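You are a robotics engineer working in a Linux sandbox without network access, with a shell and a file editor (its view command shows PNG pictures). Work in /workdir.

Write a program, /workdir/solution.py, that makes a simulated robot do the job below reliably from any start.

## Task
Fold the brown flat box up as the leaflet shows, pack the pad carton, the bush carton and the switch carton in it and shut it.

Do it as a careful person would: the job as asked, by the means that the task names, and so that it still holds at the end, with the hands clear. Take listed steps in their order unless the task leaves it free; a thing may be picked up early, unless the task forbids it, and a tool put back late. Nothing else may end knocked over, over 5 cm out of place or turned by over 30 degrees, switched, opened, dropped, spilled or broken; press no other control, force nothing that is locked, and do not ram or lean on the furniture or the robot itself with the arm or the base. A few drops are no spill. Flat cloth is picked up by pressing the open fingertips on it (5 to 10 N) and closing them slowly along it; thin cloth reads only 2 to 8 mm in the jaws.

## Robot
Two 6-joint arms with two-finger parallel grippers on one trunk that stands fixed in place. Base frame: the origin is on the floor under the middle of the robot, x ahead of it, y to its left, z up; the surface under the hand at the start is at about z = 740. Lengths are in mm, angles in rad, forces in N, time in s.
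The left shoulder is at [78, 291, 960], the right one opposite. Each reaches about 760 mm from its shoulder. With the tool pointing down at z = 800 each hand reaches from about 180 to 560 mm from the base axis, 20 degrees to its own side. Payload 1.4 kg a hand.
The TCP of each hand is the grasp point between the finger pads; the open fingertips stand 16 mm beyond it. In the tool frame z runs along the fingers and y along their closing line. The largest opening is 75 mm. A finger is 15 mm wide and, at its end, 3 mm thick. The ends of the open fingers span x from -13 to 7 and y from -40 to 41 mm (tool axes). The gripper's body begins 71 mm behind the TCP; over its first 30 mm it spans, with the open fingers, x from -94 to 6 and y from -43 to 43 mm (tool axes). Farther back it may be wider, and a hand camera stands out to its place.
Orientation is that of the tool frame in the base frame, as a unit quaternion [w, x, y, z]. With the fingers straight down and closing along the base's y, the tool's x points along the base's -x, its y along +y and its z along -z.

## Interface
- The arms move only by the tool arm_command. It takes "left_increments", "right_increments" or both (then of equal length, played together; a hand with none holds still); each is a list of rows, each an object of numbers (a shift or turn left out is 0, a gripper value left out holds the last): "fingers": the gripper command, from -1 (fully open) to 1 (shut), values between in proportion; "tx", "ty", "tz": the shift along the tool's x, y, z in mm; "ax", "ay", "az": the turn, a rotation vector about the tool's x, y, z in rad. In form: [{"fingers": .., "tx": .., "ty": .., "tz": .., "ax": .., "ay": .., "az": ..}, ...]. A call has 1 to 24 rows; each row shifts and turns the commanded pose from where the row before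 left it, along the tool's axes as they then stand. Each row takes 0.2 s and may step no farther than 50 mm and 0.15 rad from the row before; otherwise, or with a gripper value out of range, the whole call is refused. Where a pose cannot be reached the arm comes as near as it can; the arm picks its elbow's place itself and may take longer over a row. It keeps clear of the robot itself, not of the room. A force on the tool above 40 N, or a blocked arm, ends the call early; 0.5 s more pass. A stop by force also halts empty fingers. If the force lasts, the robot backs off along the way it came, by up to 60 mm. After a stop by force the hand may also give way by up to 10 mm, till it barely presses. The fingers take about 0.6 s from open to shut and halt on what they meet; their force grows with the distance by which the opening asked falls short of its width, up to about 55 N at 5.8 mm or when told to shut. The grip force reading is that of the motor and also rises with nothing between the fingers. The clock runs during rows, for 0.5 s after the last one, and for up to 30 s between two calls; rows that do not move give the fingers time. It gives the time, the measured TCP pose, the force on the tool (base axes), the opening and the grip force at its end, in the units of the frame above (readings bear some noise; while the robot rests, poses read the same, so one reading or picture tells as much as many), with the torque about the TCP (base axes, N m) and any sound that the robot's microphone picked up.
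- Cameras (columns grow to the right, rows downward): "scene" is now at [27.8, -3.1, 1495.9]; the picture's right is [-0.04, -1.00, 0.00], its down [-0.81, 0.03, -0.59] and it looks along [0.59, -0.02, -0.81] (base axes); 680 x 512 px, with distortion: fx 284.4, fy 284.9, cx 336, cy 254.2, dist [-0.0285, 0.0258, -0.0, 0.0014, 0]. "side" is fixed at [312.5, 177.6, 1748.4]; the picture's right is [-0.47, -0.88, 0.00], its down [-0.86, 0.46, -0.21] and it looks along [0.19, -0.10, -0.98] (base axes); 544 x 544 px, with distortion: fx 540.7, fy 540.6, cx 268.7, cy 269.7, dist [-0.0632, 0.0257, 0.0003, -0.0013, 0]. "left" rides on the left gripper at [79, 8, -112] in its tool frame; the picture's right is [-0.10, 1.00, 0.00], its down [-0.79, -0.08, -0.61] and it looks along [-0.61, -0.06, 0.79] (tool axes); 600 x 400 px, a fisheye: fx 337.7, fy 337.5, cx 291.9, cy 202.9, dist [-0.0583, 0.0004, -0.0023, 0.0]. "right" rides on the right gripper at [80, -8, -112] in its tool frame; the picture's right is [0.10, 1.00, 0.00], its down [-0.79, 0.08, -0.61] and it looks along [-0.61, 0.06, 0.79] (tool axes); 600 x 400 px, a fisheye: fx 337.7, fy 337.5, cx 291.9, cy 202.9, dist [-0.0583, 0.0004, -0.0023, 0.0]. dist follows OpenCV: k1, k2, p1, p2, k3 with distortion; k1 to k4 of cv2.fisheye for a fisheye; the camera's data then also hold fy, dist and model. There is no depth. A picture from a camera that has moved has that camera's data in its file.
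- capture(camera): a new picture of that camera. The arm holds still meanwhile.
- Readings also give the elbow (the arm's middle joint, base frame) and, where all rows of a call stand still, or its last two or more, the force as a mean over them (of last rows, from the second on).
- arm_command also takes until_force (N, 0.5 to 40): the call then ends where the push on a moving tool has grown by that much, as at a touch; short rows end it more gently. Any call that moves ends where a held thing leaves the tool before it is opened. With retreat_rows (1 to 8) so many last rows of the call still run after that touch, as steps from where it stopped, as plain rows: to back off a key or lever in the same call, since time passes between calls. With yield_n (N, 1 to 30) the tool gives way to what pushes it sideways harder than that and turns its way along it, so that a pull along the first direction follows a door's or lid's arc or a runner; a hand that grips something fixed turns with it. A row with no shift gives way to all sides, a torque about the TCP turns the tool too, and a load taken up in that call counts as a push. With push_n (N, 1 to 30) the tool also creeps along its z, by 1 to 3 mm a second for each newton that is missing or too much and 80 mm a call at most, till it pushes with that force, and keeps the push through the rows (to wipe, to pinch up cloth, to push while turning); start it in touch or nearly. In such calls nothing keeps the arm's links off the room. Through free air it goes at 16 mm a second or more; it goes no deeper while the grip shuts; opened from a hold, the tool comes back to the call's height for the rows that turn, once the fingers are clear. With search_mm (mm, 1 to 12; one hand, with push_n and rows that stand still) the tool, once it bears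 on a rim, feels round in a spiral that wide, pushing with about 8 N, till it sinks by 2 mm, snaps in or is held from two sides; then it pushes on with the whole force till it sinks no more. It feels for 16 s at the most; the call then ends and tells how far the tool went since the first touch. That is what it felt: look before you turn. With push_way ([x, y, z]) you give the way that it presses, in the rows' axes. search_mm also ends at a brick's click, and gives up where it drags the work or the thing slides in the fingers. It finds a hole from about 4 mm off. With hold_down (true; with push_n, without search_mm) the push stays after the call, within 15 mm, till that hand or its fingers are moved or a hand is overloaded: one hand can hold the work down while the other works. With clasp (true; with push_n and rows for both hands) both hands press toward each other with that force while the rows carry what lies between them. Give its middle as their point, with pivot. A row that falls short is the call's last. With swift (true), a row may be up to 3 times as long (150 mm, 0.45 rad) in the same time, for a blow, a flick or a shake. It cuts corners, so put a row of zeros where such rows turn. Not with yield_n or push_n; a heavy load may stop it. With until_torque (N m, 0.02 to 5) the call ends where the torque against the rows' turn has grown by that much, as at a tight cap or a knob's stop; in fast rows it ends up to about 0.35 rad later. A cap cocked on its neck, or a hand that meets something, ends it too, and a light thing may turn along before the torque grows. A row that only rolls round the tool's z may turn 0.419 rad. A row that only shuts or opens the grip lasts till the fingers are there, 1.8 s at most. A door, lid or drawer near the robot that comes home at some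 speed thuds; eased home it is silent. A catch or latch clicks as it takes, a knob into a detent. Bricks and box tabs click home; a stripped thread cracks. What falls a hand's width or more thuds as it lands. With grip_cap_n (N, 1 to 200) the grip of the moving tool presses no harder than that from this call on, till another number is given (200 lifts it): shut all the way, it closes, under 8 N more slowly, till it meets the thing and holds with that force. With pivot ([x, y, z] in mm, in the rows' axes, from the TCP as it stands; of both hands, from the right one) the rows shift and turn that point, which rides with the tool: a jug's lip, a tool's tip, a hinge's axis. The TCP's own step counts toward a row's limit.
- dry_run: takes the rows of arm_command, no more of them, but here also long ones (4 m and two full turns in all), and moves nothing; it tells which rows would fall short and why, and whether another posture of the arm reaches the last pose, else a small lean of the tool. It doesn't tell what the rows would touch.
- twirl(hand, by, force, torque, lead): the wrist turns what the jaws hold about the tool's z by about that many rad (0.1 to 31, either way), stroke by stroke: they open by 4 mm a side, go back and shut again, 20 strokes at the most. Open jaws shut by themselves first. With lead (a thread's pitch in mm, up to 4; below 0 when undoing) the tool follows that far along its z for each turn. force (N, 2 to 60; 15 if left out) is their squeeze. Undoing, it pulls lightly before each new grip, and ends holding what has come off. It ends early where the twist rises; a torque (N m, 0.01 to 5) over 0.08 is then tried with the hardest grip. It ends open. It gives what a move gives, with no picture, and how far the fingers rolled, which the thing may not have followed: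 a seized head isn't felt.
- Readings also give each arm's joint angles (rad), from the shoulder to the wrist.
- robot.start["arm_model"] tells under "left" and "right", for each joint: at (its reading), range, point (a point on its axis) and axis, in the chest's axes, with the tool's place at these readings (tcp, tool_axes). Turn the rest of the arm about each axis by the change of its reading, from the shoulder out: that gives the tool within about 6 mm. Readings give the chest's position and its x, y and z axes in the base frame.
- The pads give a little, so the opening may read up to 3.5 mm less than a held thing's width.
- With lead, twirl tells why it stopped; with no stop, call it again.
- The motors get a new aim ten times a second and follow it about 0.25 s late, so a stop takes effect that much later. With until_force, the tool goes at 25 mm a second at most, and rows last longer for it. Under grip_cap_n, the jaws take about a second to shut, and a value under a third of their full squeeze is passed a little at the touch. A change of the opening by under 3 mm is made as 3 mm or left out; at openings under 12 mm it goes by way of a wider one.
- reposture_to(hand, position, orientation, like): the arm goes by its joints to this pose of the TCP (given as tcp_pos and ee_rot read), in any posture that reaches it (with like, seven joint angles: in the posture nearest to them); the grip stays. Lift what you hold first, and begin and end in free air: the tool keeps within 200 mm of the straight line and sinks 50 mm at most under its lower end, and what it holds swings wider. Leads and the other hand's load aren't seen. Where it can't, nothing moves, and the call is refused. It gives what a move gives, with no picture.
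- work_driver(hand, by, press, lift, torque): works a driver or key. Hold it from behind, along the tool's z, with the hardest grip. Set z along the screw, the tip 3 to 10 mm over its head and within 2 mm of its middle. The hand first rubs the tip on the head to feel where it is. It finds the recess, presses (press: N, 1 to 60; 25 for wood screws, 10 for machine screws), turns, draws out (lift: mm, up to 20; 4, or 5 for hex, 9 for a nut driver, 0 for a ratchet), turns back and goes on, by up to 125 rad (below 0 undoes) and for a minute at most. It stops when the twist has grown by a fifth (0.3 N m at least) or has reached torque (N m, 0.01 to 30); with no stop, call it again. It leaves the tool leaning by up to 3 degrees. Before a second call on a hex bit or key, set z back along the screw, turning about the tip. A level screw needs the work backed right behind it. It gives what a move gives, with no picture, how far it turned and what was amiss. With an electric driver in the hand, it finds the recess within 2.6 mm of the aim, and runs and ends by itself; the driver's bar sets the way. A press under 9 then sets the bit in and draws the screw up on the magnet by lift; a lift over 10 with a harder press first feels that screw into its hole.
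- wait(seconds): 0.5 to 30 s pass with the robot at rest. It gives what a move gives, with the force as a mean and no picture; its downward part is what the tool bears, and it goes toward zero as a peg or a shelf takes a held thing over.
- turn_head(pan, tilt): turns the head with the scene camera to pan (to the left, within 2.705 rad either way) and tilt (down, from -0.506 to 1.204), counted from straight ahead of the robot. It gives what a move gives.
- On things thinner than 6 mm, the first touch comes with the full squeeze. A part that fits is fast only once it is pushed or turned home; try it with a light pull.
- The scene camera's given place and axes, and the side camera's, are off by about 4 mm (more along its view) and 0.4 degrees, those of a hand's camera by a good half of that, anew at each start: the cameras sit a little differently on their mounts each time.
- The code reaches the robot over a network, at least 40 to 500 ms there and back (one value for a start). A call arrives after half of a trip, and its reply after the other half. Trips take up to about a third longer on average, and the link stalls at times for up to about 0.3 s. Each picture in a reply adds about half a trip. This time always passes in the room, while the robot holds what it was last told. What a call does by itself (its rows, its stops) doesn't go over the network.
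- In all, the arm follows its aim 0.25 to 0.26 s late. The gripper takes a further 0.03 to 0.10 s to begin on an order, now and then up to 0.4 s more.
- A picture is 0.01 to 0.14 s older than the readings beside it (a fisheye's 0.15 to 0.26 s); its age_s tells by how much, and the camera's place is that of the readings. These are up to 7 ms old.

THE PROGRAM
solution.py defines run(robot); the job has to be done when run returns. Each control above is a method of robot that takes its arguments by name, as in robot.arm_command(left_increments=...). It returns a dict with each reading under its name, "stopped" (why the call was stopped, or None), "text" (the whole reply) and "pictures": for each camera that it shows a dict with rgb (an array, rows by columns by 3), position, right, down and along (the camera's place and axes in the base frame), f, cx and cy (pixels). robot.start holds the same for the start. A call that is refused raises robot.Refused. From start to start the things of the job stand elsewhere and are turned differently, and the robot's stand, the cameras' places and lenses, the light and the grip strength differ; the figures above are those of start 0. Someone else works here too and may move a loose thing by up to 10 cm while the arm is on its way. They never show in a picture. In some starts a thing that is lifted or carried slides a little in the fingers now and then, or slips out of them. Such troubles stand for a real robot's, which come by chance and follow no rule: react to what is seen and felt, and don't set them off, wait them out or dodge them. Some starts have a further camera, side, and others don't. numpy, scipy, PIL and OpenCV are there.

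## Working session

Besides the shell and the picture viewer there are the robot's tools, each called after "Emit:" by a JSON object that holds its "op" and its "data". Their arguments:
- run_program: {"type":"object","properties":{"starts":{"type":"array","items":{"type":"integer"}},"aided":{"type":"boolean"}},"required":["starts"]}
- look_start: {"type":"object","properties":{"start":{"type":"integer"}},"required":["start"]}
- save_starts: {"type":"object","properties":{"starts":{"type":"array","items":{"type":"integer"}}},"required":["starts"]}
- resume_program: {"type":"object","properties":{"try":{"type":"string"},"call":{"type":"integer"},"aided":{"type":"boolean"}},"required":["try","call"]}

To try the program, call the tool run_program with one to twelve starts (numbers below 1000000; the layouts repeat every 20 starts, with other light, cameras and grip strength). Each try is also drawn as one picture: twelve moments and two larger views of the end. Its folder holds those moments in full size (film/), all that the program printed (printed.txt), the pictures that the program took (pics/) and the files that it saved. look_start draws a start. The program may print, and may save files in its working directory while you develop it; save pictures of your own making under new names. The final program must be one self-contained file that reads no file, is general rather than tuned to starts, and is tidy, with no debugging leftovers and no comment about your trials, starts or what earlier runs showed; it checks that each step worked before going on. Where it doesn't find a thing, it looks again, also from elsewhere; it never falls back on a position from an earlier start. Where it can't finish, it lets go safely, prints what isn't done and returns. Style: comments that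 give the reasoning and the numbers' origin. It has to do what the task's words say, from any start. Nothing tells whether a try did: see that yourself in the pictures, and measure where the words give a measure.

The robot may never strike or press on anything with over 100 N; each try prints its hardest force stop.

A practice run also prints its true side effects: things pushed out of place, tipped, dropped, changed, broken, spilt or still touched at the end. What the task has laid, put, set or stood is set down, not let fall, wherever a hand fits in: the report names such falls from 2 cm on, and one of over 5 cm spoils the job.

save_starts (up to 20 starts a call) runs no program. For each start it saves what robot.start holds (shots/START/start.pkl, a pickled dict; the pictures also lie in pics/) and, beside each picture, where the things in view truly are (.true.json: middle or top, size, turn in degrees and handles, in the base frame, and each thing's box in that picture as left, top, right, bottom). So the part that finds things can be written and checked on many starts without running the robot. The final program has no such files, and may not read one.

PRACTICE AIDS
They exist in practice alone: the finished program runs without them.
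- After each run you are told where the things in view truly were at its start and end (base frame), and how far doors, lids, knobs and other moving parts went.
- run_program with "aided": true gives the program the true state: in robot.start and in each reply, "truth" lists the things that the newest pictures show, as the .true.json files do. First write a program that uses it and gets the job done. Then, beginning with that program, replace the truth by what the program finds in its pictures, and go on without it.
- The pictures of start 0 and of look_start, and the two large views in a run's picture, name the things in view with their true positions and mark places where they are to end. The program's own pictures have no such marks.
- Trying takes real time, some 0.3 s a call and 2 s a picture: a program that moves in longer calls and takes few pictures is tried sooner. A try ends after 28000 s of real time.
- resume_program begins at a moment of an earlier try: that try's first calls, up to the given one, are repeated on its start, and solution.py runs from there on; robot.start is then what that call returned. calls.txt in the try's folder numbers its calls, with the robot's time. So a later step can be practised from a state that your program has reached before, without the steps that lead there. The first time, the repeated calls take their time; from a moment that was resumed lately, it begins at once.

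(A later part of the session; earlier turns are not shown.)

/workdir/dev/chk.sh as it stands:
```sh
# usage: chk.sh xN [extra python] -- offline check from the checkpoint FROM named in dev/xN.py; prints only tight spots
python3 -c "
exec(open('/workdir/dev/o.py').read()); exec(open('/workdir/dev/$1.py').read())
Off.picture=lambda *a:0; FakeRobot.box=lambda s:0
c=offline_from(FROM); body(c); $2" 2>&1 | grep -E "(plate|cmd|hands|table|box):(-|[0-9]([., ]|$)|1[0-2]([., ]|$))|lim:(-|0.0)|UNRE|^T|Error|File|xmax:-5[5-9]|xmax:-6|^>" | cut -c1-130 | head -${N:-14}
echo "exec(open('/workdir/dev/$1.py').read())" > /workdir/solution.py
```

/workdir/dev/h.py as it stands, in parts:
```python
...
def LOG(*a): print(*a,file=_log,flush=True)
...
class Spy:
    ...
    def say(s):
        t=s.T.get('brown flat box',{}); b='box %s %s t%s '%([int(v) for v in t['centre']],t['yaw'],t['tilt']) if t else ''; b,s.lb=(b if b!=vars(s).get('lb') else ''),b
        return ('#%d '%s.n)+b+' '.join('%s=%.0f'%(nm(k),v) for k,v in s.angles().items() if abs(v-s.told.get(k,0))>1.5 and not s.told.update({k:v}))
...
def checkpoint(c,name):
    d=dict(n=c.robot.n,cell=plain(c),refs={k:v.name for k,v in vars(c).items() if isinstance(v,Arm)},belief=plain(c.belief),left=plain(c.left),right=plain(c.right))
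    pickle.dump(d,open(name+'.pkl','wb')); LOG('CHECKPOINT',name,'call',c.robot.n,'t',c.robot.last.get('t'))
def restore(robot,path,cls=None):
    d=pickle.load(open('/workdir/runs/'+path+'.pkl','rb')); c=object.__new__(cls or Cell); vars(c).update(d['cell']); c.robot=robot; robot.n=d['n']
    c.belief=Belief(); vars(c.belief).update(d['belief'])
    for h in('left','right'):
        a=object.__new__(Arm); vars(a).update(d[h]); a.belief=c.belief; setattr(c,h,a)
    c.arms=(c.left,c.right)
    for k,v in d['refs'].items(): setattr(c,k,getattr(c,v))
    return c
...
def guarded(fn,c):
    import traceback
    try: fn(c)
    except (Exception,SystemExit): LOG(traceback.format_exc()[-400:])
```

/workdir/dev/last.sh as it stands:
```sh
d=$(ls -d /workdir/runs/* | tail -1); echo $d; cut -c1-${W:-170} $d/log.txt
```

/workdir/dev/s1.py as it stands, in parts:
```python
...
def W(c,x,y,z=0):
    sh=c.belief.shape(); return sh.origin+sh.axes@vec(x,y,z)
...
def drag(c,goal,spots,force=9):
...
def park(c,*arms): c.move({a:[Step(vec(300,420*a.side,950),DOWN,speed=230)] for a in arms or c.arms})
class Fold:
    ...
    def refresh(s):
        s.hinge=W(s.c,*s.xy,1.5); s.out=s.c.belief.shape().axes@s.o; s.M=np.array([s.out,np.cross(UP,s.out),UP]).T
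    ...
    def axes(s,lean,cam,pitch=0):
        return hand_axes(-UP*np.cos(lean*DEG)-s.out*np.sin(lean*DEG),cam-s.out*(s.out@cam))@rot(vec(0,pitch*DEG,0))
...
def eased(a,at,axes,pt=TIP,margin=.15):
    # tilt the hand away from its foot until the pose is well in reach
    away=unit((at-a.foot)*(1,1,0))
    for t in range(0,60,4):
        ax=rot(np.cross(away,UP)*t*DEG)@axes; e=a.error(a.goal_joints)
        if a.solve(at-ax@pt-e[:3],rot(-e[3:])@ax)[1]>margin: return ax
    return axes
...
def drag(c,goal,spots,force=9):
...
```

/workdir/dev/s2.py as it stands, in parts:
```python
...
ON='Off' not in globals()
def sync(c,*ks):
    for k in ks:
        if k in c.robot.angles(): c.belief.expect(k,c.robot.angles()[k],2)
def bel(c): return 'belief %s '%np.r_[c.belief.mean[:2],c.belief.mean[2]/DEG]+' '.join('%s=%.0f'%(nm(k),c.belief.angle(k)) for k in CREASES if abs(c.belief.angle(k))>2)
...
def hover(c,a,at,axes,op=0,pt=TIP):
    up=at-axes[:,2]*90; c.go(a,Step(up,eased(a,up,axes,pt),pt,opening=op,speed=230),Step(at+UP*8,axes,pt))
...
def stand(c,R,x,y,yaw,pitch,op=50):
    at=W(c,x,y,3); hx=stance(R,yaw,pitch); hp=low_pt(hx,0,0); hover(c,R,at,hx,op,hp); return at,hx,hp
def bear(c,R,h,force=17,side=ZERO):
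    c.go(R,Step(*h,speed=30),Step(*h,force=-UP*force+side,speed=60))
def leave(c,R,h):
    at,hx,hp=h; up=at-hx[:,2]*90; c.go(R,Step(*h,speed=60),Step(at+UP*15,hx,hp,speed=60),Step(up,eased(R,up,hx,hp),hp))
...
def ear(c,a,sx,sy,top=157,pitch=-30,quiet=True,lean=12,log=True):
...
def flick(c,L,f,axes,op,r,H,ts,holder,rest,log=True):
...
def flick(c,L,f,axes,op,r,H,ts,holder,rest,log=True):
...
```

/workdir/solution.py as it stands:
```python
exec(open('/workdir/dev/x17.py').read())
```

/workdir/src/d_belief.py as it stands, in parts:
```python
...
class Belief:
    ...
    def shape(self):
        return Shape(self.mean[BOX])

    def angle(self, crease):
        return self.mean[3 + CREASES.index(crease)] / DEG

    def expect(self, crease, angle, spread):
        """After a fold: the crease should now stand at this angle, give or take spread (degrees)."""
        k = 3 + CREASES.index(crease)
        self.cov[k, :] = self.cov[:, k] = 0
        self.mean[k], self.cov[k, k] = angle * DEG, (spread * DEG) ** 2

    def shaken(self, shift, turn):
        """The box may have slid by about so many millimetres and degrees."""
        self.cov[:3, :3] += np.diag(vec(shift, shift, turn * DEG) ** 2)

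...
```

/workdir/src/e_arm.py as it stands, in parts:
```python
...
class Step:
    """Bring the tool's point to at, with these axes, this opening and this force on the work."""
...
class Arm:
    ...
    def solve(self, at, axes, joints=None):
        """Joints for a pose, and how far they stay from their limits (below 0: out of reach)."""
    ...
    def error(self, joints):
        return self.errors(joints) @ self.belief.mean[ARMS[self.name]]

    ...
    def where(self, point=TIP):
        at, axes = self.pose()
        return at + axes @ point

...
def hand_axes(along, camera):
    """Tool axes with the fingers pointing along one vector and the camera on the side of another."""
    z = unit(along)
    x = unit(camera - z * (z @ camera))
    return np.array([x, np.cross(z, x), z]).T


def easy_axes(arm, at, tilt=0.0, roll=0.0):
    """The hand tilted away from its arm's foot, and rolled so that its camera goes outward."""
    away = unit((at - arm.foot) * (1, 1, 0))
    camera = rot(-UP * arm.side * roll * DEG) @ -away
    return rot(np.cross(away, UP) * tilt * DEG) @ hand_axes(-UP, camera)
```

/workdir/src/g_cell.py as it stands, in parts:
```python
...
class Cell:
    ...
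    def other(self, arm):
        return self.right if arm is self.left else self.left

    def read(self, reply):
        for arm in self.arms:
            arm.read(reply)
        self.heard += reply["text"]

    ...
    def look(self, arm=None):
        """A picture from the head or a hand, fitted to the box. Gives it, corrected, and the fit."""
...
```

View /workdir/pics/leaf0.png

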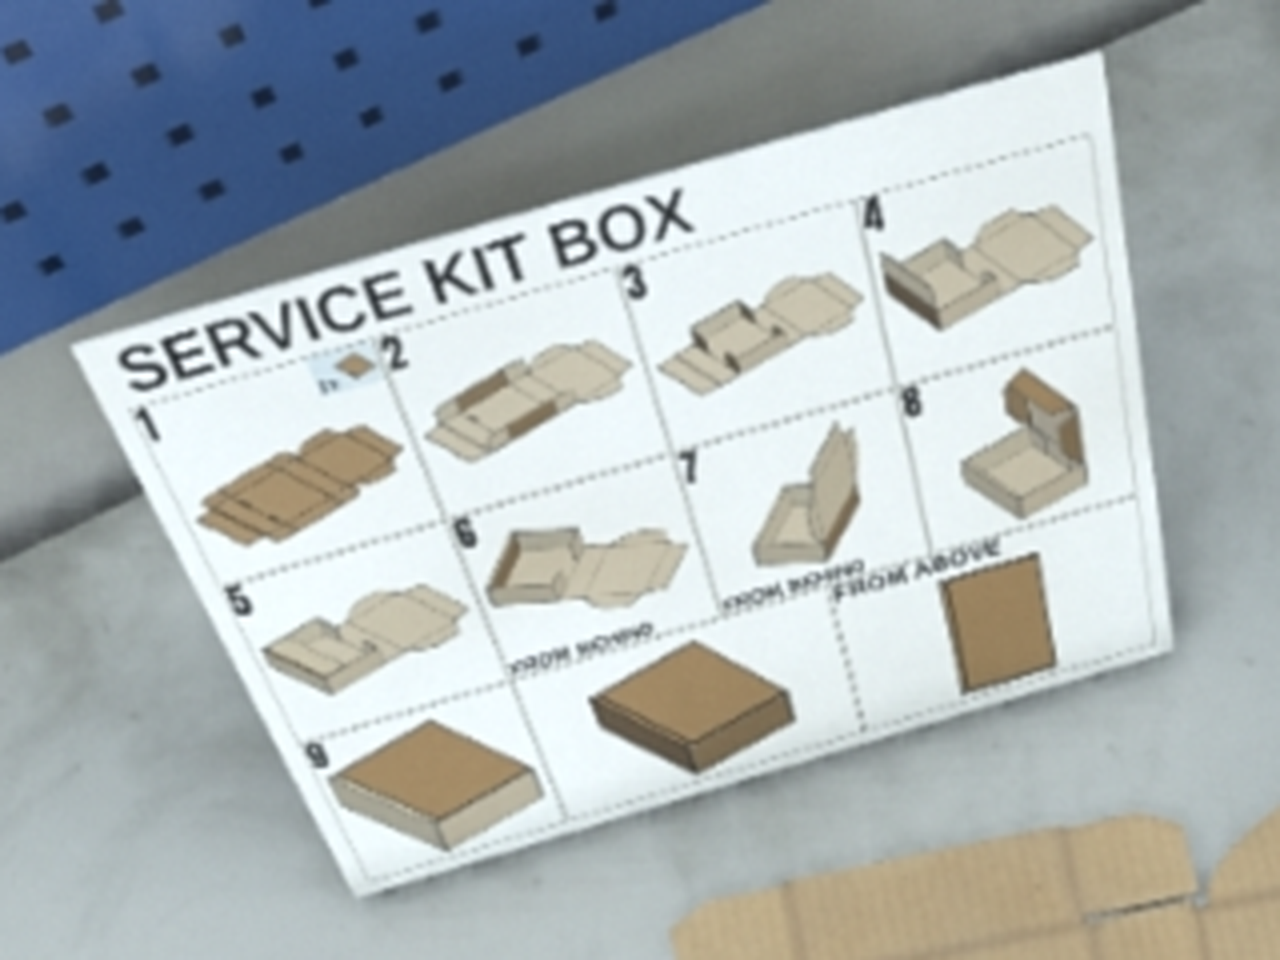

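```bash
cd /workdir && cat > dev/x19.py <<'E'
exec(open('/workdir/dev/s2.py').read())
def body(c):
    L,R=c.arms
    if ON: c.look(); sync(c,*CREASES); LOG(c.robot.say()); LOG(c.look()[1],bel(c))
    drag(c,vec(376,30,np.pi),{L:(0,-155),R:(0,275)}); LOG(c.look(L)[1],c.look(R)[1],bel(c),c.robot.say())
    for a,sy in((L,-1),(R,1)):
        o=c.other(a); h=stand(c,o,0,-128*sy,180+80*sy,12,70); bear(c,o,h,15)
        for sx in(1,-1):
            ear(c,a,sx,sy,lean=3); c.belief.expect(('ear',sx,sy),85,3); c.look(a); sync(c,('ear',sx,sy)); LOG(c.robot.say())
        leave(c,o,h); park(c,a)
    if ON: park(c); c.look(); checkpoint(c,'ears'); LOG(c.robot.say())
    cam=vec(-1,0,0); at=W(c,0,30,3); hx=easy_axes(R,at,22,-62); h=at,hx,TIP; hover(c,R,at,hx)
    f=Fold(c,0,-71.5,(0,-1),.3)
    flick(c,L,f,f.axes(6,cam),40,105.5,4,(8,22,34,45,55),lambda:bear(c,R,h,16),20,log=False); f.refresh()
    if ON: checkpoint(c,'ff'); LOG(c.robot.say())
FROM='061_start13/sides'
def run(robot):
    c=restore(Spy(robot),FROM); guarded(body,c)
E
sh dev/chk.sh x19
```

```text
   5 go lim:0.3,l plate:29.8,body,plate box:7.7,mid+,e+-
   6 go box:-1.0,mid-,e+-
   7 go hands:27.5,tail+,cam cmd:51 box:2.7,mid-,e+-
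   8 go hands:29.2,body,cam box:1.9,mid-,s+
   9 go hands:25.0,tail+,cam cmd:50 box:2.6,mid-,s+
   10 go box:9.3,mid-,e-- xmax:-539
   11 go box:-2.4,mid+,e--
   12 go hands:29.8,tail-,cam box:3.8,mid+,e--
   13 go hands:36.7,body,cam box:2.7,mid+,s-
   14 go hands:19.8,tail-,cam box:3.6,mid+,s-
   19 go plate:35.6,body,plate box:5.2,mid-,e++
   20 go box:-4.4,mid+,e++
   21 go hands:24.3,cam,tail- cmd:40 box:-5.4,mid+,e++
   22 go hands:26.4,cam,body cmd:47 box:-5.3,mid+,s+
```

Emit:
{"op": "resume_program", "data": {"try": "061_start13", "call": 125, "aided": true}}

```text
start 13: the program ran to its end; ended at 235 s after 15 calls; force stops 1, the hardest at 40 N; side effects: kit box lid is still touched; kit box right front ear is still touched; picture: runs/062_start13/film.png
truly, at the start (base frame, mm): brown flat box middle [374.0, 34.0, 741.0], turned 172.0 degrees; pad carton middle [377.0, 341.0, 748.0], turned -11.0 degrees; brown flat box inside top [374.0, 32.0, 743.0], turned 172.0 degrees; bush carton middle [601.0, -307.0, 750.0], turned 54.0 degrees; switch carton middle [410.0, -372.0, 751.0], turned -56.0 degrees; brown flat box lid flap middle [335.0, -240.0, 741.0], turned to 0.0 degrees (shut 90.0, open 0.0); brown flat box lid middle [348.0, -153.0, 741.0], turned to -0.0 degrees (shut 90.0, open 0.0); brown flat box right side middle [248.0, 52.0, 741.0], turned to 0.0 degrees (shut 90.0, open 0.0); brown flat box right lid wing middle [232.0, -140.0, 741.0], turned to 0.0 degrees (shut 90.0, open 0.0); brown flat box right front ear middle [262.0, 148.0, 741.0], turned to -0.0 degrees (shut 90.0, open 0.0); brown flat box left lid wing middle [462.0, -173.0, 741.0], turned to 0.0 degrees (shut 90.0, open 0.0); brown flat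 box right back ear middle [235.0, -44.0, 741.0], turned to 0.0 degrees (shut 90.0, open 0.0); brown flat box back wall middle [360.0, -62.0, 741.0], turned to -0.0 degrees (shut 90.0, open 0.0); brown flat box front wall middle [388.0, 130.0, 741.0], turned to -0.0 degrees (shut 90.0, open 0.0); brown flat box wall top middle [392.0, 159.0, 741.0], turned to -0.0 degrees (shut 90.0, open 0.0); brown flat box inner wall middle [396.0, 187.0, 741.0], turned to -0.0 degrees (shut 90.0, open 0.0)
truly, at the end (base frame, mm): brown flat box middle [398.0, 19.0, 742.0], turned 176.0 degrees; pad carton middle [377.0, 341.0, 748.0], turned -11.0 degrees; brown flat box inside top [398.0, 18.0, 743.0], turned 176.0 degrees; bush carton middle [601.0, -307.0, 750.0], turned 54.0 degrees; switch carton middle [410.0, -372.0, 751.0], turned -56.0 degrees; brown flat box back wall middle [390.0, -78.0, 741.0], turned to 0.4 degrees (shut 90.0, open 0.0); brown flat box right front ear middle [313.0, 123.0, 767.0], turned to 9.5 degrees (shut 90.0, open 0.0); brown flat box lid middle [384.0, -170.0, 741.0], turned to 0.0 degrees (shut 90.0, open 0.0); brown flat box right back ear middle [279.0, -65.0, 769.0], turned to -32.7 degrees (shut 90.0, open 0.0); brown flat box right side middle [301.0, 26.0, 767.0], turned to 99.6 degrees (shut 90.0, open 0.0); brown flat box right lid wing middle [267.0, -164.0, 742.0], turned to 0.3 degrees (shut 90.0, open 0.0); brown flat box left back ear middle [510.0, -78.0, 769.0], turned to -44.3 degrees (shut 90.0, open 0.0); brown flat box left lid wing middle [499.0, -181.0, 742.0], turned to 0.2 degrees (shut 90.0, open 0.0); brown flat box lid flap middle [377.0, -257.0, 742.0], turned to 0.3 degrees (shut 90.0, open 0.0); brown flat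 box front wall middle [405.0, 116.0, 742.0], turned to -1.5 degrees (shut 90.0, open 0.0); brown flat box wall top middle [407.0, 145.0, 741.0], turned to 1.0 degrees (shut 90.0, open 0.0)
truly, parts that move: brown flat box lid flap turns from 90 (shut) to 0 (open) degrees: 0 at the start, -0.1 to 0.3 on the way, 0.3 at the end; brown flat box lid turns from 90 (shut) to 0 (open) degrees: -0 at the start, -0.1 to 0.1 on the way, 0 at the end; brown flat box right side turns from 90 (shut) to 0 (open) degrees: 0 at the start, 0 to 155.6 on the way, 99.6 at the end; brown flat box right lid wing turns from 90 (shut) to 0 (open) degrees: 0 at the start, 0 to 0.3 on the way, 0.3 at the end; brown flat box right front ear turns from 90 (shut) to 0 (open) degrees: -0 at the start, -61.4 to 33.3 on the way, 9.5 at the end; brown flat box left lid wing turns from 90 (shut) to 0 (open) degrees: 0 at the start, 0 to 0.2 on the way, 0.2 at the end; brown flat box right back ear turns from 90 (shut) to 0 (open) degrees: 0 at the start, -61.3 to 0.1 on the way, -32.7 at the end; brown flat box back wall turns from 90 (shut) to 0 (open) degrees: -0 at the start, -0.1 to 4.2 on the way, 0.4 at the end
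```

```bash
cd /workdir && sh dev/last.sh
```

```text
/workdir/runs/062_start13
#126 box [387, 30, 742] 180.0 t0 e++=-33 e+-=-33 e--=-44
(204, 359) belief [386.1  32.  179.9] s+=89 e++=-32 e+-=-33 s-=89 e-+=-12 e--=-44
   drag [-3.7  0.4 -0. ] [-3.4 -2.3 -0. ]
   drag [-3.8 -0.2 -0. ] [-3.3 -0.7 -0. ]
(126, 254) (138, 233) belief [378.7  31.4 180. ] s+=93 e++=-32 e+-=-33 s-=89 e-+=-12 e--=-44 #133 box [381, 29, 742] 180.0 t0 s+=92 s-=96
   pinch [ 11.9  21.2 -10.5] op 26.0 F [15.7  2.  14.7] #139 box [385, 23, 746] 179.0 t4 front=-14 top=8 inner=2 back=4 s+=113 e+-=32 e-+=-44
   ! 140 stopped in row 4 (left hand): the force on the tool passed its limit at 40 N (the readings are from after the stop); the commanded pose is now the measured one
orkdir/src/g_cell.py", line 56, in go
    self.move({arm: steps}, **options)
    ~~~~~~~~~^^^^^^^^^^^^^^^^^^^^^^^^^
  File "/workdir/src/g_cell.py", line 49, in move
    raise Trouble(reply["stopped"] or "out of reach")
<run_path>.Trouble: stopped in row 4 (left hand): the force on the tool passed its limit at 40 N (the readings are from after the stop); the commanded pose is now the mea
```

```bash
cd /workdir && ls runs/062_start13 runs/062_start13/film runs/062_start13/pics | head -60; cat dev/sh.py; cat dev/geo.py
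```

```text
runs/062_start13:
calls.txt
film
film.png
log.txt
pics
printed.txt
solution.py

runs/062_start13/film:
00_89s.png
01_96s.png
02_108s.png
03_114s.png
04_137s.png
05_148s.png
06_170s.png
07_179s.png
08_209s.png
09_209s.png
10_224s.png
11_235s.png

runs/062_start13/pics:
152_scene.json
152_scene.png
153_scene.json
153_scene.png
154_scene.json
154_scene.png
159_left.json
159_left.png
160_right.json
160_right.png
import sys,glob,numpy as np,cv2
from PIL import Image
cols,sc=int(sys.argv[1]),float(sys.argv[2]); ims=[np.array(Image.open(f).convert('RGB')) for f in sys.argv[3:]]
h=max(i.shape[0] for i in ims); w=max(i.shape[1] for i in ims); M=np.zeros((h*((len(ims)+cols-1)//cols),w*cols,3),'u1')
for k,i in enumerate(ims):
    i=i.copy(); cv2.putText(i,sys.argv[3+k].split('/')[-1][:-4],(4,22),0,.8,(255,255,0),2); M[k//cols*h:k//cols*h+i.shape[0],k%cols*w:k%cols*w+i.shape[1]]=i
Image.fromarray(cv2.resize(M,None,fx=sc,fy=sc,interpolation=cv2.INTER_AREA)).save('/workdir/pics/m.png')
from scipy.spatial import ConvexHull
def mirror(half): return half+[(-x,y) for x,y in half[::-1]]
def flipx(P): return [(-x,y) for x,y in P]
def flipy(P): return [(x,-y) for x,y in P]
_side=[(101.5,-68),(152.4,-68),(152.4,68),(101.5,68)]
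_ear=[(103.5,68),(150.5,68),(150.5,109),(140,127),(103.5,127)]
_wing=[(97,130),(111,139),(121,150),(140,178),(140,233),(97,248)]
# name: parent, hinge point, axis, polygon
PAN={'base':(None,None,None,mirror([(101.5,-71.5),(101.5,71.5)])),
 'rs':('base',(101.5,0),(0,-1),_side),'ls':('base',(-101.5,0),(0,1),flipx(_side)),
 'rbe':('rs',(0,68),(1,0),_ear),'lbe':('ls',(0,68),(1,0),flipx(_ear)),
 'rfe':('rs',(0,-68),(-1,0),flipy(_ear)),'lfe':('ls',(0,-68),(-1,0),flipx(flipy(_ear))),
 'fw':('base',(0,-71.5),(-1,0),mirror([(101.5,-122.5),(101.5,-71.5)])),
 'wt':('fw',(0,-122.5),(-1,0),mirror([(99,-129.8),(99,-122.5)])),
 'iw':('wt',(0,-129.8),(-1,0),mirror([(95,-177.5),(98.5,-129.8)])),
 'bw':('base',(0,71.5),(1,0),mirror([(100.5,71.5),(100.5,122.5)])),
 'lid':('bw',(0,122.5),(1,0),mirror([(97,122.5),(97,255.5)])),
 'rlw':('lid',(97,0),(0,-1),_wing),'llw':('lid',(-97,0),(0,1),flipx(_wing)),
 'lf':('lid',(0,255.5),(1,0),mirror([(92,255.5),(80,298)]))}
def panel_frames(ang,tb=np.zeros(3),Rb=np.eye(3)):
    F={}
    for n,(par,pt,ax,_) in PAN.items():
        if par is None: F[n]=(tb+Rb@V(0,0,1.5),Rb); continue
        t,R=F[par]; Q=rv(V(*ax,0)*ang.get(n,0)*D2R); c=V(*pt,0)
        F[n]=(t+R@(c-Q@c),R@Q)
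    return F
class Hull:
    def __init__(s,pts,name='',step=5):
        s.v=np.array(pts,float); h=ConvexHull(s.v); s.eq=np.unique(h.equations.round(4),axis=0); s.tri=h.simplices; s.name=name
        E={}
        for t,e in zip(h.simplices,h.equations.round(3)):
            for i in range(3): E.setdefault(tuple(sorted((t[i],t[i-1]))),[]).append(tuple(e))
        s.edges=[k for k,v in E.items() if v[0]!=v[1]]
        s.pts=np.vstack([np.linspace(s.v[a],s.v[b],2+int(np.linalg.norm(s.v[a]-s.v[b])/step)) for a,b in s.edges])
        s.c=s.v.mean(0); s.r=np.linalg.norm(s.v-s.c,axis=1).max()
    def sd(s,P): return (P@s.eq[:,:3].T+s.eq[:,3]).max(1)
def cuboid(x,y,z,name='',step=8): return Hull([(a,b,c) for a in x for b in y for c in z],name,step)
PH={n:Hull([(x,y,z) for x,y in p[3] for z in(-1.5,1.5)],n) for n,p in PAN.items()}
def _fing(s):
    f=lambda pts,n:Hull([(x,s*y,z) for x,z,t in pts for y in(0,t)],n+'+-'[s<0],3 if n=='tip' else 6)
    return [f([(6.5,15,2),(-5,15,2),(6.5,-14,7),(-28,-14,4)],'tip'),f([(6.5,-14,7),(-28,-14,4),(-50,-35,6),(6.5,-52,23),(6.5,-64,24),(-50,-64,24),(-50,-52,20)],'mid'),f([(-50,-35,6),(-50,-52,20),(-50,-66,24),(-96,-66,24),(-96,-55,22)],'tail')]
FING={1:_fing(1),-1:_fing(-1)}
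def _cyl(x,r,z,n): return Hull([(x+r*np.cos(a),r*np.sin(a),k) for a in np.arange(10)*np.pi/5 for k in z],n,15)
BODY=[cuboid((-96,7),(-43,43),(-86,-56),'body'),_cyl(-44,31,(-175,-86),'motor'),cuboid((-100,-70),(-15,15),(-105,-86),'gear'),cuboid((-15,70),(-7,7),(-113,-101),'stalk'),cuboid((62,100),(-24,24),(-135,-97),'cam')]
_ball=lambda r,n:Hull([r*unit(v) for v in np.array(np.meshgrid(*[[-1,0,1]]*3)).reshape(3,-1).T if v.any()],n,25)
BALL={r:_ball(r,'arm') for r in(36,42)}
def hand_parts(p,R,op,K=None,q=None):
    o=[(h,p,R) for h in BODY]
    for s in(1,-1): o+=[(h,p+R[:,1]*s*op/2,R) for h in FING[s]]
    if K is not None:
        _,_,pts,axs=K.chain(q); I=np.eye(3); w=pts[4]-axs[4]*((pts[4]-pts[3])@axs[4])
        o+=[(BALL[36],w,I),(BALL[36],w+unit(pts[4]-w)*35,I),(BALL[42],pts[3],I)]+[(BALL[42],pts[3]+(pts[2]-pts[3])*k,I) for k in(.2,.4,.6,.8,1)]
    return o
def box_parts(ang,tb=np.zeros(3),Rb=np.eye(3)): return [(PH[n],t,R) for n,(t,R) in panel_frames(ang,tb,Rb).items()]
PLATE=[(cuboid((0,162),(-420,420),(805,862),'plate',10),np.zeros(3),np.eye(3))]
def gaps(A,B,lim=40):
    out=[]
    for h,p,R in A:
        for g,t,Q in B:
            if np.linalg.norm(p+R@h.c-t-Q@g.c)>h.r+g.r+lim: continue
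            d=min(g.sd((h.pts@R.T+p-t)@Q).min(),h.sd((g.pts@Q.T+t-p)@R).min())
            if d<lim: out.append((round(float(d),1),h.name,g.name))
    return sorted(out)
def gap(A,B,lim=40):
    g=gaps(A,B,lim); return g[0] if g else (lim,'','')
def lowest(A): return min(((h.v@R.T+p)[:,2].min(),h.name) for h,p,R in A)
def render(groups,eye,at,size=(500,400),scale=1.):
    z=unit(np.array(at,float)-eye); x=unit(np.cross(z,UP) if abs(z[2])<.99 else V(0,-1,0)); y=np.cross(z,x); M=np.array([x,y,z])
    w,hh=size; im=np.full((hh,w,3),235,'u1'); zb=np.full((hh,w),1e9)
    for parts,col in groups:
        for h,p,R in parts:
            P=(h.v@R.T+p-at)@M.T; uv=P[:,:2]*scale+[w/2,hh/2]
            for t in h.tri:
                n=np.cross(P[t[1]]-P[t[0]],P[t[2]]-P[t[0]]); 
                if abs(n[2])<1e-6: continue
                n=unit(n)*-np.sign(n[2]); a=np.maximum(uv[t].min(0).astype(int),0); b=np.minimum(uv[t].max(0).astype(int)+2,[w,hh])
                if (b<=a).any(): continue
                m=np.zeros((b[1]-a[1],b[0]-a[0]),'u1'); cv2.fillConvexPoly(m,((uv[t]-a)*16).astype('i4'),1,8,4)
                X,Y=np.meshgrid((np.arange(a[0],b[0])-w/2)/scale,(np.arange(a[1],b[1])-hh/2)/scale)
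                d=np.clip(P[t[0],2]-(n[0]*(X-P[t[0],0])+n[1]*(Y-P[t[0],1]))/n[2],P[t,2].min(),P[t,2].max())
                sub=zb[a[1]:b[1],a[0]:b[0]]; k=(m>0)&(d<sub); sub[k]=d[k]
                im[a[1]:b[1],a[0]:b[0]][k]=np.array(col)*(.6+.4*(n@unit([-.4,-.6,-.7])))
    e=(np.abs(np.diff(zb,axis=0,prepend=zb[:1]))>5)|(np.abs(np.diff(zb,axis=1,prepend=zb[:,:1]))>5); im[e]=20
    return im
```

View /workdir/runs/062_start13/film.png

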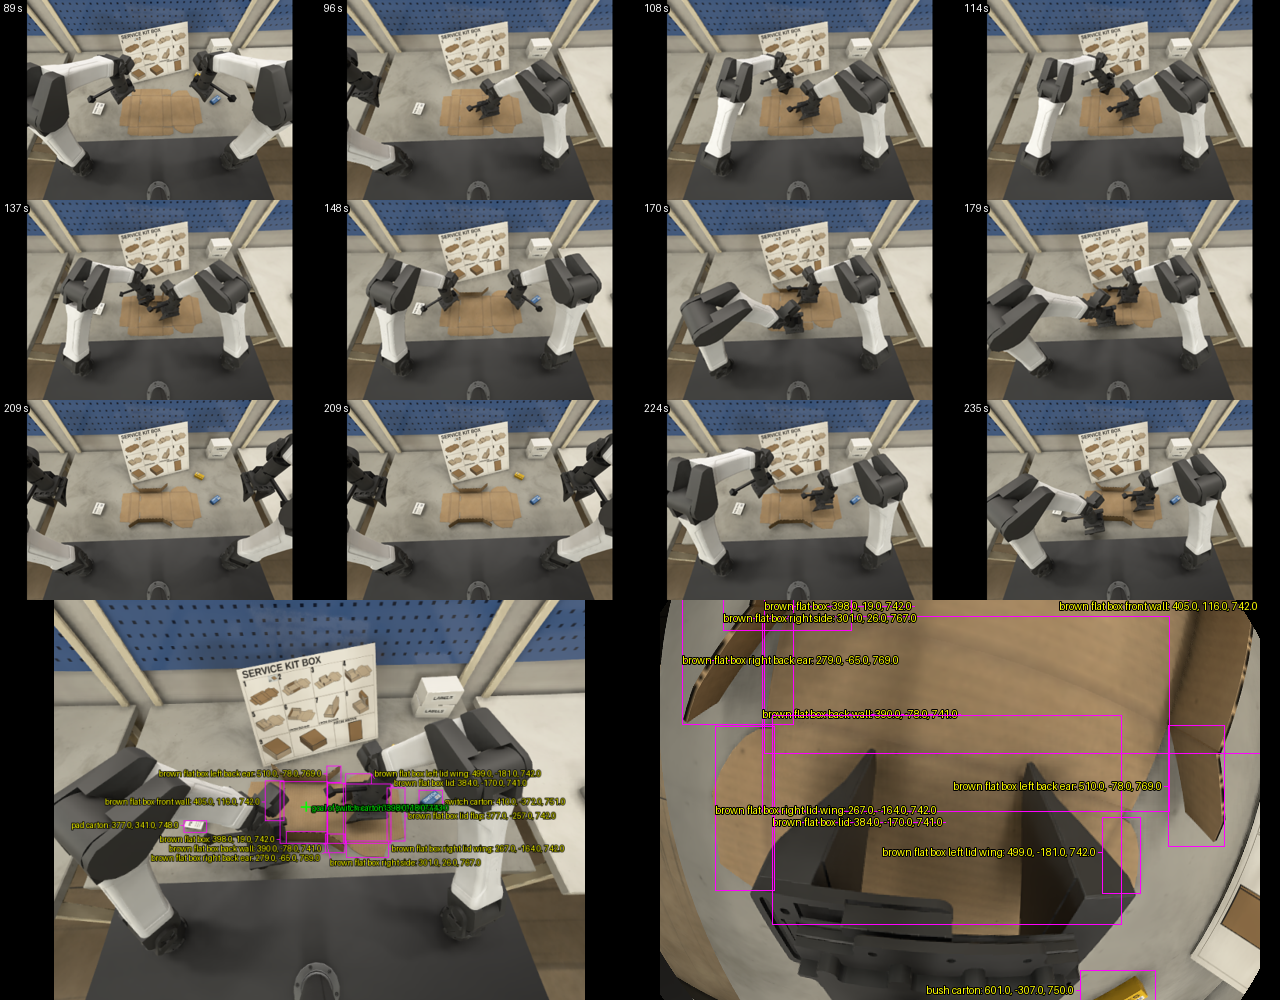

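```bash
cd /workdir && cat >> dev/s2.py <<'E'
def reach_margin(a,at,axes,pt=TIP):
    e=a.error(a.goal_joints); return a.solve(at-axes@pt-e[:3],rot(-e[3:])@axes)[1]
def ear(c,a,sx,sy,top=142,lean=6,r=41,log=True):
    key=('ear',sx,sy); sh=c.belief.shape(); u=sh.axes[:,1]*sy; w=-sh.axes[:,0]*sx
    w,v=w*np.cos(lean*DEG)+UP*np.sin(lean*DEG),UP*np.cos(lean*DEG)-w*np.sin(lean*DEG); h=W(c,101.5*sx,68*sy,1.5)+v*30
    d=lambda t:u*np.cos(t*DEG)+w*np.sin(t*DEG)
    t0=c.belief.angle(key)
    cands=[]
    for s in(1,-1):
        ok=[t for t in range(top,int(t0)-10,-6) if reach_margin(a,h+r*d(t),hand_axes(-v,s*d(t)))>.12]
        if ok and ok[0]==top: cands.append((min(ok),s))
    ts,s=min(cands); ts=max(ts,t0)
    def S(t,op,z=0,ta=None,F=0,**k): return Step(h+r*d(t)+v*z,hand_axes(-v,s*d(t if ta is None else ta)),TIP,op,F*d(t+90),**k)
    def go(n,*sts,**k):
        c.go(a,*sts,**k)
        if log: e=a.where()-sts[-1].at; LOG('  ',n,vec(e@u,e@w,e@v),'op %.1f'%a.opening,'F',vec(a.felt@u,a.felt@w,a.felt@v),c.robot.say())
    LOG('  ear',key,'from',t0,'grip at',ts,s)
    tm=(t0+ts)/2; op=min(75,40+(ts-t0)*.7)
    up=S(tm,op,70,ts,speed=230); up.axes=eased(a,up.at,up.axes)
    go('down',up,S(tm,op,0,ts,speed=80))
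    go('grip',S(ts,0,speed=40),S(ts,0),S(ts,0))
    go('half',*[S(t,0,speed=100) for t in np.linspace(ts,90,8)[1:]])
    go('top',*[S(t,0,speed=100) for t in np.linspace(90,top,6)[1:]])
    rest=.635*(top-17)
    up=S(rest,30,70,speed=230); up.axes=eased(a,up.at,up.axes)
    go('back',*[S(t,0,speed=100) for t in np.linspace(top,rest,6)[1:]],S(rest,30),S(rest,30),S(rest,30,30,speed=100),up)
E
sed -i 's/ear(c,a,sx,sy,lean=3)/ear(c,a,sx,sy)/' dev/x19.py; N=30 sh dev/chk.sh x19
```

```text
Traceback (most recent call last):
  File "<string>", line 4, in <module>
  File "<string>", line 9, in body
  File "<string>", line 243, in ear
  File "<string>", line 236, in go
  File "/workdir/src/g_cell.py", line 56, in go
  File "<string>", line 28, in move
  File "/workdir/src/e_arm.py", line 170, in plan
  File "/workdir/src/e_arm.py", line 137, in joints_for
Trouble: the left arm cannot reach [473. 138. 787.]
   5 go lim:0.08,l plate:39.6,mid+,plate box:16.1,mid+,e+-
   6 go lim:0.12,l box:10.0,mid+,e+-
   7 go plate:28.1,cam,plate box:10.1,mid+,e+-
   8 go hands:8.2,body,cam cmd:25 plate:25.4,cam,plate box:10.5,mid-,s+
   9 go hands:4.8,body,cam cmd:30 plate:26.3,cam,plate box:13.2,mid-,s+
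   10 go lim:0.18,l box:11.4,mid+,e-- xmax:-534
   11 go box:9.5,mid-,e-- xmax:-534
   UNREACHABLE the left arm cannot reach [473. 138. 787.]
```

```bash
cd /workdir && python3 - <<'E'
s=open('dev/s2.py').read()
a=s.index("    cands=[]\n    for s in(1,-1):"); b=s.index("    def go(n,*sts,**k):\n        c.go(a,*sts,**k)\n        if log: e=a.where()")
s=s[:a]+'''    cands=[]; A=lambda t,s,p:hand_axes(-v,s*d(t))@rot(vec(0,p*DEG,0))
    for s in(1,-1):
        for p in(0,-10,10,-20,20):
            ts=None
            for t in range(top,int(t0)-10,-8):
                if reach_margin(a,h+r*d(t),A(t,s,p))<.14: break
                ts=t
            if ts is not None: cands.append((max(ts,t0,0)+abs(p)*.5,ts,s,p))
    _,ts,s,p=min(cands); ts=max(ts,t0)
    def S(t,op,z=0,ta=None,F=0,**k): return Step(h+r*d(t)+v*z,A(t if ta is None else ta,s,p),TIP,op,F*d(t+90),**k)
'''+s[b:]
s=s.replace("'grip at',ts,s)","'grip at',ts,s,p)")
open('dev/s2.py','w').write(s)
E
sed -i 's/stand(c,o,0,-128\*sy/stand(c,o,0,-160*sy/' dev/x19.py; sed -i 's/|^>"/|^>|grip at"/' dev/chk.sh; N=40 sh dev/chk.sh x19
```

```text
Traceback (most recent call last):
  File "<string>", line 4, in <module>
  File "<string>", line 9, in body
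  File "<string>", line 237, in ear
ValueError: min() iterable argument is empty
  ear ('ear', 1, -1) from -10.0 grip at 6 -1 10
   6 go lim:0.17,l box:9.7,mid+,e+-
   7 go plate:37.3,cam,plate box:10.6,mid+,e+-
   8 go hands:15.3,body,cam cmd:31 plate:35.2,cam,plate box:11.8,mid-,s+
  ear ('ear', -1, -1) from -10.95582078006103 grip at -10.95582078006103 1 0
   11 go box:10.0,mid+,s-
   12 go box:9.8,mid+,s- xmax:-534
   13 go hands:30.8,cam,cam box:9.5,mid+,s- xmax:-534
   14 go lim:0.24,l hands:32.3,cam,cam box:9.5,mid+,s- xmax:-534
  ear ('ear', 1, 1) from -10.0 grip at 14 -1 10
   20 go lim:0.21,r box:9.5,mid-,e++
   21 go box:12.7,mid-,e++
```

```bash
cd /workdir && sed -i 's/drag(c,vec(376,30,np.pi)/drag(c,vec(368,0,np.pi)/' dev/x19.py; N=40 sh dev/chk.sh x19
```

```text
  ear ('ear', 1, -1) from -10.0 grip at 6 -1 20
   6 go lim:0.14,l box:10.0,mid+,e+-
   7 go box:10.8,mid+,e+-
   8 go hands:-8.4,arm,cam cmd:21 box:13.5,mid-,s+
   9 go hands:8.9,arm,cam cmd:30 box:17.7,mid+,s+
  ear ('ear', -1, -1) from -10.95582078006103 grip at -10.95582078006103 1 0
   11 go box:9.5,mid+,s-
   12 go box:9.7,mid+,s- xmax:-525
   13 go hands:30.7,cam,cam box:9.8,mid+,s- xmax:-525
   14 go lim:0.22,l hands:31.7,cam,cam box:9.8,mid+,s- xmax:-525
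  ear ('ear', 1, 1) from -10.0 grip at 14 -1 0
   20 go lim:0.18,r box:7.5,mid-,e++
   21 go plate:25.8,cam,plate box:10.5,mid-,e++
  ear ('ear', -1, 1) from -10.81107627758778 grip at -10.81107627758778 1 0
   24 go lim:0.18,r box:12.6,mid+,e-+ xmax:-521
   25 go lim:0.18,r box:10.0,mid-,e-+ xmax:-521
   26 go lim:0.18,r box:10.7,mid-,e-+ xmax:-532
   27 go lim:0.19,r hands:37.7,cam,cam box:9.8,mid+,s- xmax:-533
   28 go lim:0.05,r hands:38.8,cam,cam box:9.9,mid+,s- xmax:-533
   34 bear lead:-84,r plate:33.2,cam,plate box:9.6,mid+,e-+
```

```bash
cd /workdir && sed -i 's/for p in(0,-10,10,-20,20)/for p in(0,-10,10)/' dev/s2.py; sed -i 's/stand(c,o,0,-160\*sy/stand(c,o,0,-160 if sy>0 else 200/' dev/x19.py; N=8 sh dev/chk.sh x19
```

```text
  ear ('ear', 1, -1) from -10.0 grip at 14 -1 10
   6 go lim:0.2,l box:10.2,mid+,e+-
   7 go plate:32.9,cam,plate box:12.7,mid+,e+-
   8 go hands:41.6,body,cam plate:33.3,cam,plate box:12.5,mid-,s+
  ear ('ear', -1, -1) from -10.95582078006103 grip at -10.95582078006103 1 0
   11 go box:9.5,mid+,s-
   12 go box:9.7,mid+,s- xmax:-525
   13 go hands:53.8,cam,cam box:9.8,mid+,s- xmax:-525
```

Emit:
{"op": "resume_program", "data": {"try": "061_start13", "call": 125, "aided": true}}

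```text
start 13: the program ran to its end; ended at 344 s after 60 calls; force stops 0; side effects: kit box is still touched; picture: runs/063_start13/film.png
truly, at the start (base frame, mm): brown flat box middle [374.0, 34.0, 741.0], turned 172.0 degrees; pad carton middle [377.0, 341.0, 748.0], turned -11.0 degrees; brown flat box inside top [374.0, 32.0, 743.0], turned 172.0 degrees; bush carton middle [601.0, -307.0, 750.0], turned 54.0 degrees; switch carton middle [410.0, -372.0, 751.0], turned -56.0 degrees; brown flat box lid flap middle [335.0, -240.0, 741.0], turned to 0.0 degrees (shut 90.0, open 0.0); brown flat box lid middle [348.0, -153.0, 741.0], turned to -0.0 degrees (shut 90.0, open 0.0); brown flat box right side middle [248.0, 52.0, 741.0], turned to 0.0 degrees (shut 90.0, open 0.0); brown flat box right lid wing middle [232.0, -140.0, 741.0], turned to 0.0 degrees (shut 90.0, open 0.0); brown flat box right front ear middle [262.0, 148.0, 741.0], turned to -0.0 degrees (shut 90.0, open 0.0); brown flat box left lid wing middle [462.0, -173.0, 741.0], turned to 0.0 degrees (shut 90.0, open 0.0); brown flat box right back ear middle [235.0, -44.0, 741.0], turned to 0.0 degrees (shut 90.0, open 0.0); brown flat box back wall middle [360.0, -62.0, 741.0], turned to -0.0 degrees (shut 90.0, open 0.0); brown flat box front wall middle [388.0, 130.0, 741.0], turned to -0.0 degrees (shut 90.0, open 0.0); brown flat box wall top middle [392.0, 159.0, 741.0], turned to -0.0 degrees (shut 90.0, open 0.0); brown flat box inner wall middle [396.0, 187.0, 741.0], turned to -0.0 degrees (shut 90.0, open 0.0)
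truly, at the end (base frame, mm): brown flat box middle [362.0, 3.0, 741.0], turned -180.0 degrees; pad carton middle [377.0, 341.0, 748.0], turned -11.0 degrees; brown flat box inside top [362.0, 1.0, 743.0], turned -180.0 degrees; bush carton middle [601.0, -307.0, 750.0], turned 54.0 degrees; switch carton middle [410.0, -372.0, 751.0], turned -56.0 degrees; brown flat box inner wall middle [362.0, 157.0, 750.0], turned to -0.9 degrees (shut 90.0, open 0.0); brown flat box wall top middle [362.0, 129.0, 748.0], turned to -1.3 degrees (shut 90.0, open 0.0); brown flat box back wall middle [362.0, -95.0, 741.0], turned to 0.1 degrees (shut 90.0, open 0.0); brown flat box front wall middle [362.0, 100.0, 745.0], turned to 6.8 degrees (shut 90.0, open 0.0); brown flat box left back ear middle [440.0, -74.0, 770.0], turned to 72.8 degrees (shut 90.0, open 0.0); brown flat box right back ear middle [285.0, -75.0, 770.0], turned to 71.7 degrees (shut 90.0, open 0.0); brown flat box left side middle [467.0, 3.0, 767.0], turned to 82.1 degrees (shut 90.0, open 0.0); brown flat box left front ear middle [439.0, 80.0, 771.0], turned to 71.7 degrees (shut 90.0, open 0.0); brown flat box right side middle [257.0, 2.0, 767.0], turned to 83.1 degrees (shut 90.0, open 0.0); brown flat box right front ear middle [285.0, 79.0, 770.0], turned to 73.3 degrees (shut 90.0, open 0.0); brown flat box lid middle [362.0, -187.0, 742.0], turned to -0.1 degrees (shut 90.0, open 0.0)
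truly, parts that move: brown flat box lid flap turns from 90 (shut) to 0 (open) degrees: 0 at the start, -0.1 to 0.2 on the way, 0.2 at the end; brown flat box lid turns from 90 (shut) to 0 (open) degrees: -0 at the start, -0.1 to 3.7 on the way, -0.1 at the end; brown flat box right side turns from 90 (shut) to 0 (open) degrees: 0 at the start, 0 to 92.5 on the way, 83.1 at the end; brown flat box right lid wing turns from 90 (shut) to 0 (open) degrees: 0 at the start, 0 to 0.3 on the way, 0.3 at the end; brown flat box right front ear turns from 90 (shut) to 0 (open) degrees: -0 at the start, -32.7 to 143 on the way, 73.3 at the end; brown flat box left lid wing turns from 90 (shut) to 0 (open) degrees: 0 at the start, 0 to 0.4 on the way, 0.4 at the end; brown flat box right back ear turns from 90 (shut) to 0 (open) degrees: 0 at the start, -32.7 to 140.2 on the way, 71.7 at the end; brown flat box back wall turns from 90 (shut) to 0 (open) degrees: -0 at the start, -4.6 to 0.6 on the way, 0.1 at the end
```

```bash
cd /workdir && sh dev/last.sh
```

```text
/workdir/runs/063_start13
#126 box [387, 30, 742] 180.0 t0 e++=-33 e+-=-33 e--=-44
(216, 361) belief [386.   32.  179.9] s+=89 e++=-32 e+-=-33 s-=89 e-+=-12 e--=-44
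   drag [-3.1 -1.6 -0. ] [-7.7 -4.1 -0. ]
   drag [-3.2 -1.3 -0. ] [-6.5 -3.9 -0. ]
   drag [-2.5 -0.6 -0. ] [-5.7 -2.9 -0. ]
   drag [-1.5  1.8 -0. ] [-2.3 -0.6 -0. ]
(105, 239) (158, 262) belief [370.1   4.3 179.9] s+=93 e++=-33 e+-=-33 s-=91 e-+=-15 e--=-44 #135 box [372, 1, 742] 179.0 t0 s+=92 s-=96
  ear ('ear', 1, -1) from -32.78894530006643 grip at 14 -1 10
   down [-1.6 -1.2 -0.4] op 73.1 F [-0.6 -0.3  1.2] #139 
   grip [ 5.7 -7.8 -2.4] op 2.0 F [ 1.7 -3.4  1.7] #140 box [361, 3, 742] -178.0 t1 s+=86 e+-=16
   half [-1.2 -1.6 -2.4] op 2.2 F [ 0.5 -2.6 -0.8] #141 box [361, 3, 744] -178.0 t1 back=-2 lid=2 e+-=90
   top [-7.4 -2.1 -3.7] op 2.2 F [ 0.4 -1.9 -2.5] #142 back=-5 e+-=143
   back [-0.2 -0.2 -1.3] op 30.0 F [ 0.7 -0.2 -1.8] #143 box [361, 3, 742] -178.0 t0 back=-1 lid=1 e+-=73
#144 
  ear ('ear', -1, -1) from -44.42760776608519 grip at -42 1 0
   down [ 0.6  0.6 -0.2] op 42.0 F [-0.3  0.8  0.2] #146 
   grip [9.2 2.1 1.1] op 2.2 F [ 2.6  0.2 -0.4] #147 box [363, 3, 744] -179.0 t1 s-=82
   half [ 3.  16.7  0.6] op 2.2 F [-2.4 -3.8  2.2] #149 box [364, 3, 742] -179.0 t1 s-=81 e--=88
   top [-6.2 12.5 -0.5] op 2.2 F [-3.  -1.6  0.7] #150 box [364, 3, 742] -179.0 t0 e-+=-44 e--=140
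   back [-2.8  2.5 -2. ] op 30.2 F [-3.3 -5.3  1.8] #151 box [365, 3, 742] -179.0 t0 e--=72
#152 
  ear ('ear', 1, 1) from -32.87865383786698 grip at 14 -1 0
   down [ 0.  -1.2  0.1] op 73.1 F [-1.2 -0.6  0.6] #157 
   grip [ 6.  -5.5 -1.8] op 2.0 F [ 1.1 -2.   1.5] #158 box [361, 3, 743] 180.0 t1 s-=82 e++=14
   half [ 0.7 -0.9 -1. ] op 2.0 F [ 1.2 -1.7 -1.4] #159 box [361, 3, 744] 180.0 t0 e++=88
   top [-4.5 -1.7  0.5] op 2.2 F [ 0.9 -2.2 -0.8] #160 box [361, 3, 745] 180.0 t0 front=-3 inner=2 e++=140
   back [ 1.4  0.8 -0.5] op 30.0 F [ 0.2  1.  -1. ] #161 box [361, 3, 742] 180.0 t0 front=0 inner=0 e++=72
#162 
  ear ('ear', -1, 1) from -14.745485327535944 grip at -14.745485327535944 1 -10
   down [-2.4 -1.6  9. ] op 40.0 F [1.5 4.9 0.8] #164 
   grip [2.4 0.3 9. ] op 2.0 F [2.1 1.8 3.1] #165 box [362, 3, 742] -180.0 t0 s-=80 e-+=-16
   half [-1.5 14.7 10.6] op 2.0 F [1.  4.5 3. ] #166 front=-1 s-=84 e-+=90
   top [-9.3 10.2 10.6] op 2.0 F [-0.2  2.2  1.6] #167 e-+=143
   back [ 0.5  1.6 -5.1] op 30.0 F [ 1.3  3.6 -1.8] #168 e-+=73
#169 
CHECKPOINT ears call 173 t None
#173 
   touch z -0.0 lag 2.0 F [-0.6  1.   7.3] -> -0.3
   H [103.8   0.2  -1.3] F [4.6 1.8 1.1] #179 box [362, 3, 741] -180.0 t0 
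   down [107.1   5.5  33.7] F [-0.8 -2.8 -0.1] #185 front=7 s+=83
CHECKPOINT ff call 185 t 343.6
#185 
```

```bash
cd /workdir && python3 - <<'E'
s=open('dev/s2.py').read()
s=s.replace("def ear(c,a,sx,sy,top=142,lean=6,r=41,log=True):","def ear(c,a,sx,sy,top=158,lean=1,r=41,log=True):")
s=s.replace("go('grip',S(ts,0,speed=40),S(ts,0),S(ts,0))","go('at',S(ts,min(op,30),speed=40),S(ts,16),S(ts,16)); go('grip',S(ts,0),S(ts,0),S(ts,0))")
s=s.replace("rest=.635*(top-17)\n    up=S(rest,30,70","rest=.585*(top-17)\n    up=S(rest,30,70")
open('dev/s2.py','w').write(s)
s=open('dev/x19.py').read()
s=s.replace("c.belief.expect(('ear',sx,sy),85,3); c.look(a); sync(c,('ear',sx,sy)); LOG(c.robot.say())","c.belief.expect(('ear',sx,sy),83,3); c.belief.shaken(4,1); LOG(c.look(a)[1],bel(c),c.robot.say())")
s=s.replace("LOG(c.look()[1],bel(c))","c.belief.expect(('ear',-1,1),-44,2); LOG(c.look()[1],bel(c))")
s=s[:s.index("    cam=vec(-1")]+s[s.index("FROM="):]
open('dev/x19.py','w').write(s)
E
N=12 sh dev/chk.sh x19; grep -h "held\|s+=\|s-=" runs/04[0-3]*/log.txt | cut -c1-140 | tail -12
```

```text
  ear ('ear', 1, -1) from -10.0 grip at 14 -1 10
   6 go lim:0.23,l box:10.0,mid+,e+-
   7 go lim:0.23,l box:10.6,mid+,e+-
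   9 go hands:39.0,arm,cam cmd:52 box:10.0,mid-,s+
  ear ('ear', -1, -1) from -10.95582078006103 grip at -10.95582078006103 1 0
   12 go box:10.4,mid+,s-
   13 go box:10.2,mid-,s-
   14 go box:9.9,mid-,s-
   15 go hands:49.2,cam,cam box:9.9,mid-,s-
   16 go lim:0.28,l hands:53.3,cam,cam box:9.9,mid+,s-
  ear ('ear', 1, 1) from -10.0 grip at 6 -1 10
   22 go lim:0.16,r box:10.4,mid-,e++
   t 150 x -6.8 lag -2.6 rad 3.2 side 0.2 #110 box [389, 31, 741] 180.0 t0 s+=56 s-=82 e-+=-10 e--=-10
   rest [21.9 -1.6 86.9] F [-0.5 -0.6 -0.3] #111 box [389, 31, 741] 180.0 t0 s+=56 s-=82 e-+=-10 e--=-10
(105, 192) (64, 115) belief [387.   33.6 180.5] s+=58 s-=84 #114 box [389, 31, 741] 180.0 t0 s+=56 s-=82 e-+=-10
   t 85 x -0.5 lag -14.1 rad -1.7 side 0.2 #118 box [389, 31, 741] 180.0 t0 s+=111 s-=82 e-+=-10 e--=-10
   t 105 x -1.8 lag -7.6 rad 1.5 side -0.2 #119 box [389, 31, 741] 180.0 t0 s+=117 s-=82 e-+=-10 e--=-10
   t 122 x -2.8 lag -4.2 rad 2.7 side -0.5 #120 box [389, 31, 741] 180.0 t0 s+=127 s-=82 e-+=-10 e--=-10
   t 135 x -3.5 lag -2.0 rad 3.5 side -1.1 #121 box [389, 31, 741] 180.0 t0 s+=135 s-=82 e++=-1 e+-=-1 e-+=-10 e--=-10
   t 148 x -4.0 lag 4.1 rad 3.7 side -1.7 #122 box [389, 31, 741] 180.0 t0 s+=137 s-=82 e++=-4 e+-=-4 e-+=-10 e--=-10
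   t 148 x -2.5 lag 2.9 rad 4.0 side -1.3 #123 box [389, 31, 741] 180.0 t0 s+=139 s-=82 e++=-8 e+-=-8 e-+=-10 e--=-10
   t 148 x -1.4 lag 2.2 rad 3.8 side -1.2 #124 box [389, 31, 741] 180.0 t0 s+=140 s-=82 e++=-12 e+-=-12 e-+=-10 e--=-10
   t 148 x -0.6 lag 1.7 rad 3.9 side -1.3 #125 box [389, 31, 741] 180.0 t0 s+=141 s-=82 e++=-14 e+-=-14 e-+=-10 e--=-10
(126, 192) (63, 107) belief [387.4  33.5 180.5] s+=80 s-=84 #130 box [389, 31, 741] 180.0 t0 s+=78 s-=82 e++=-1 e-+=-10
```

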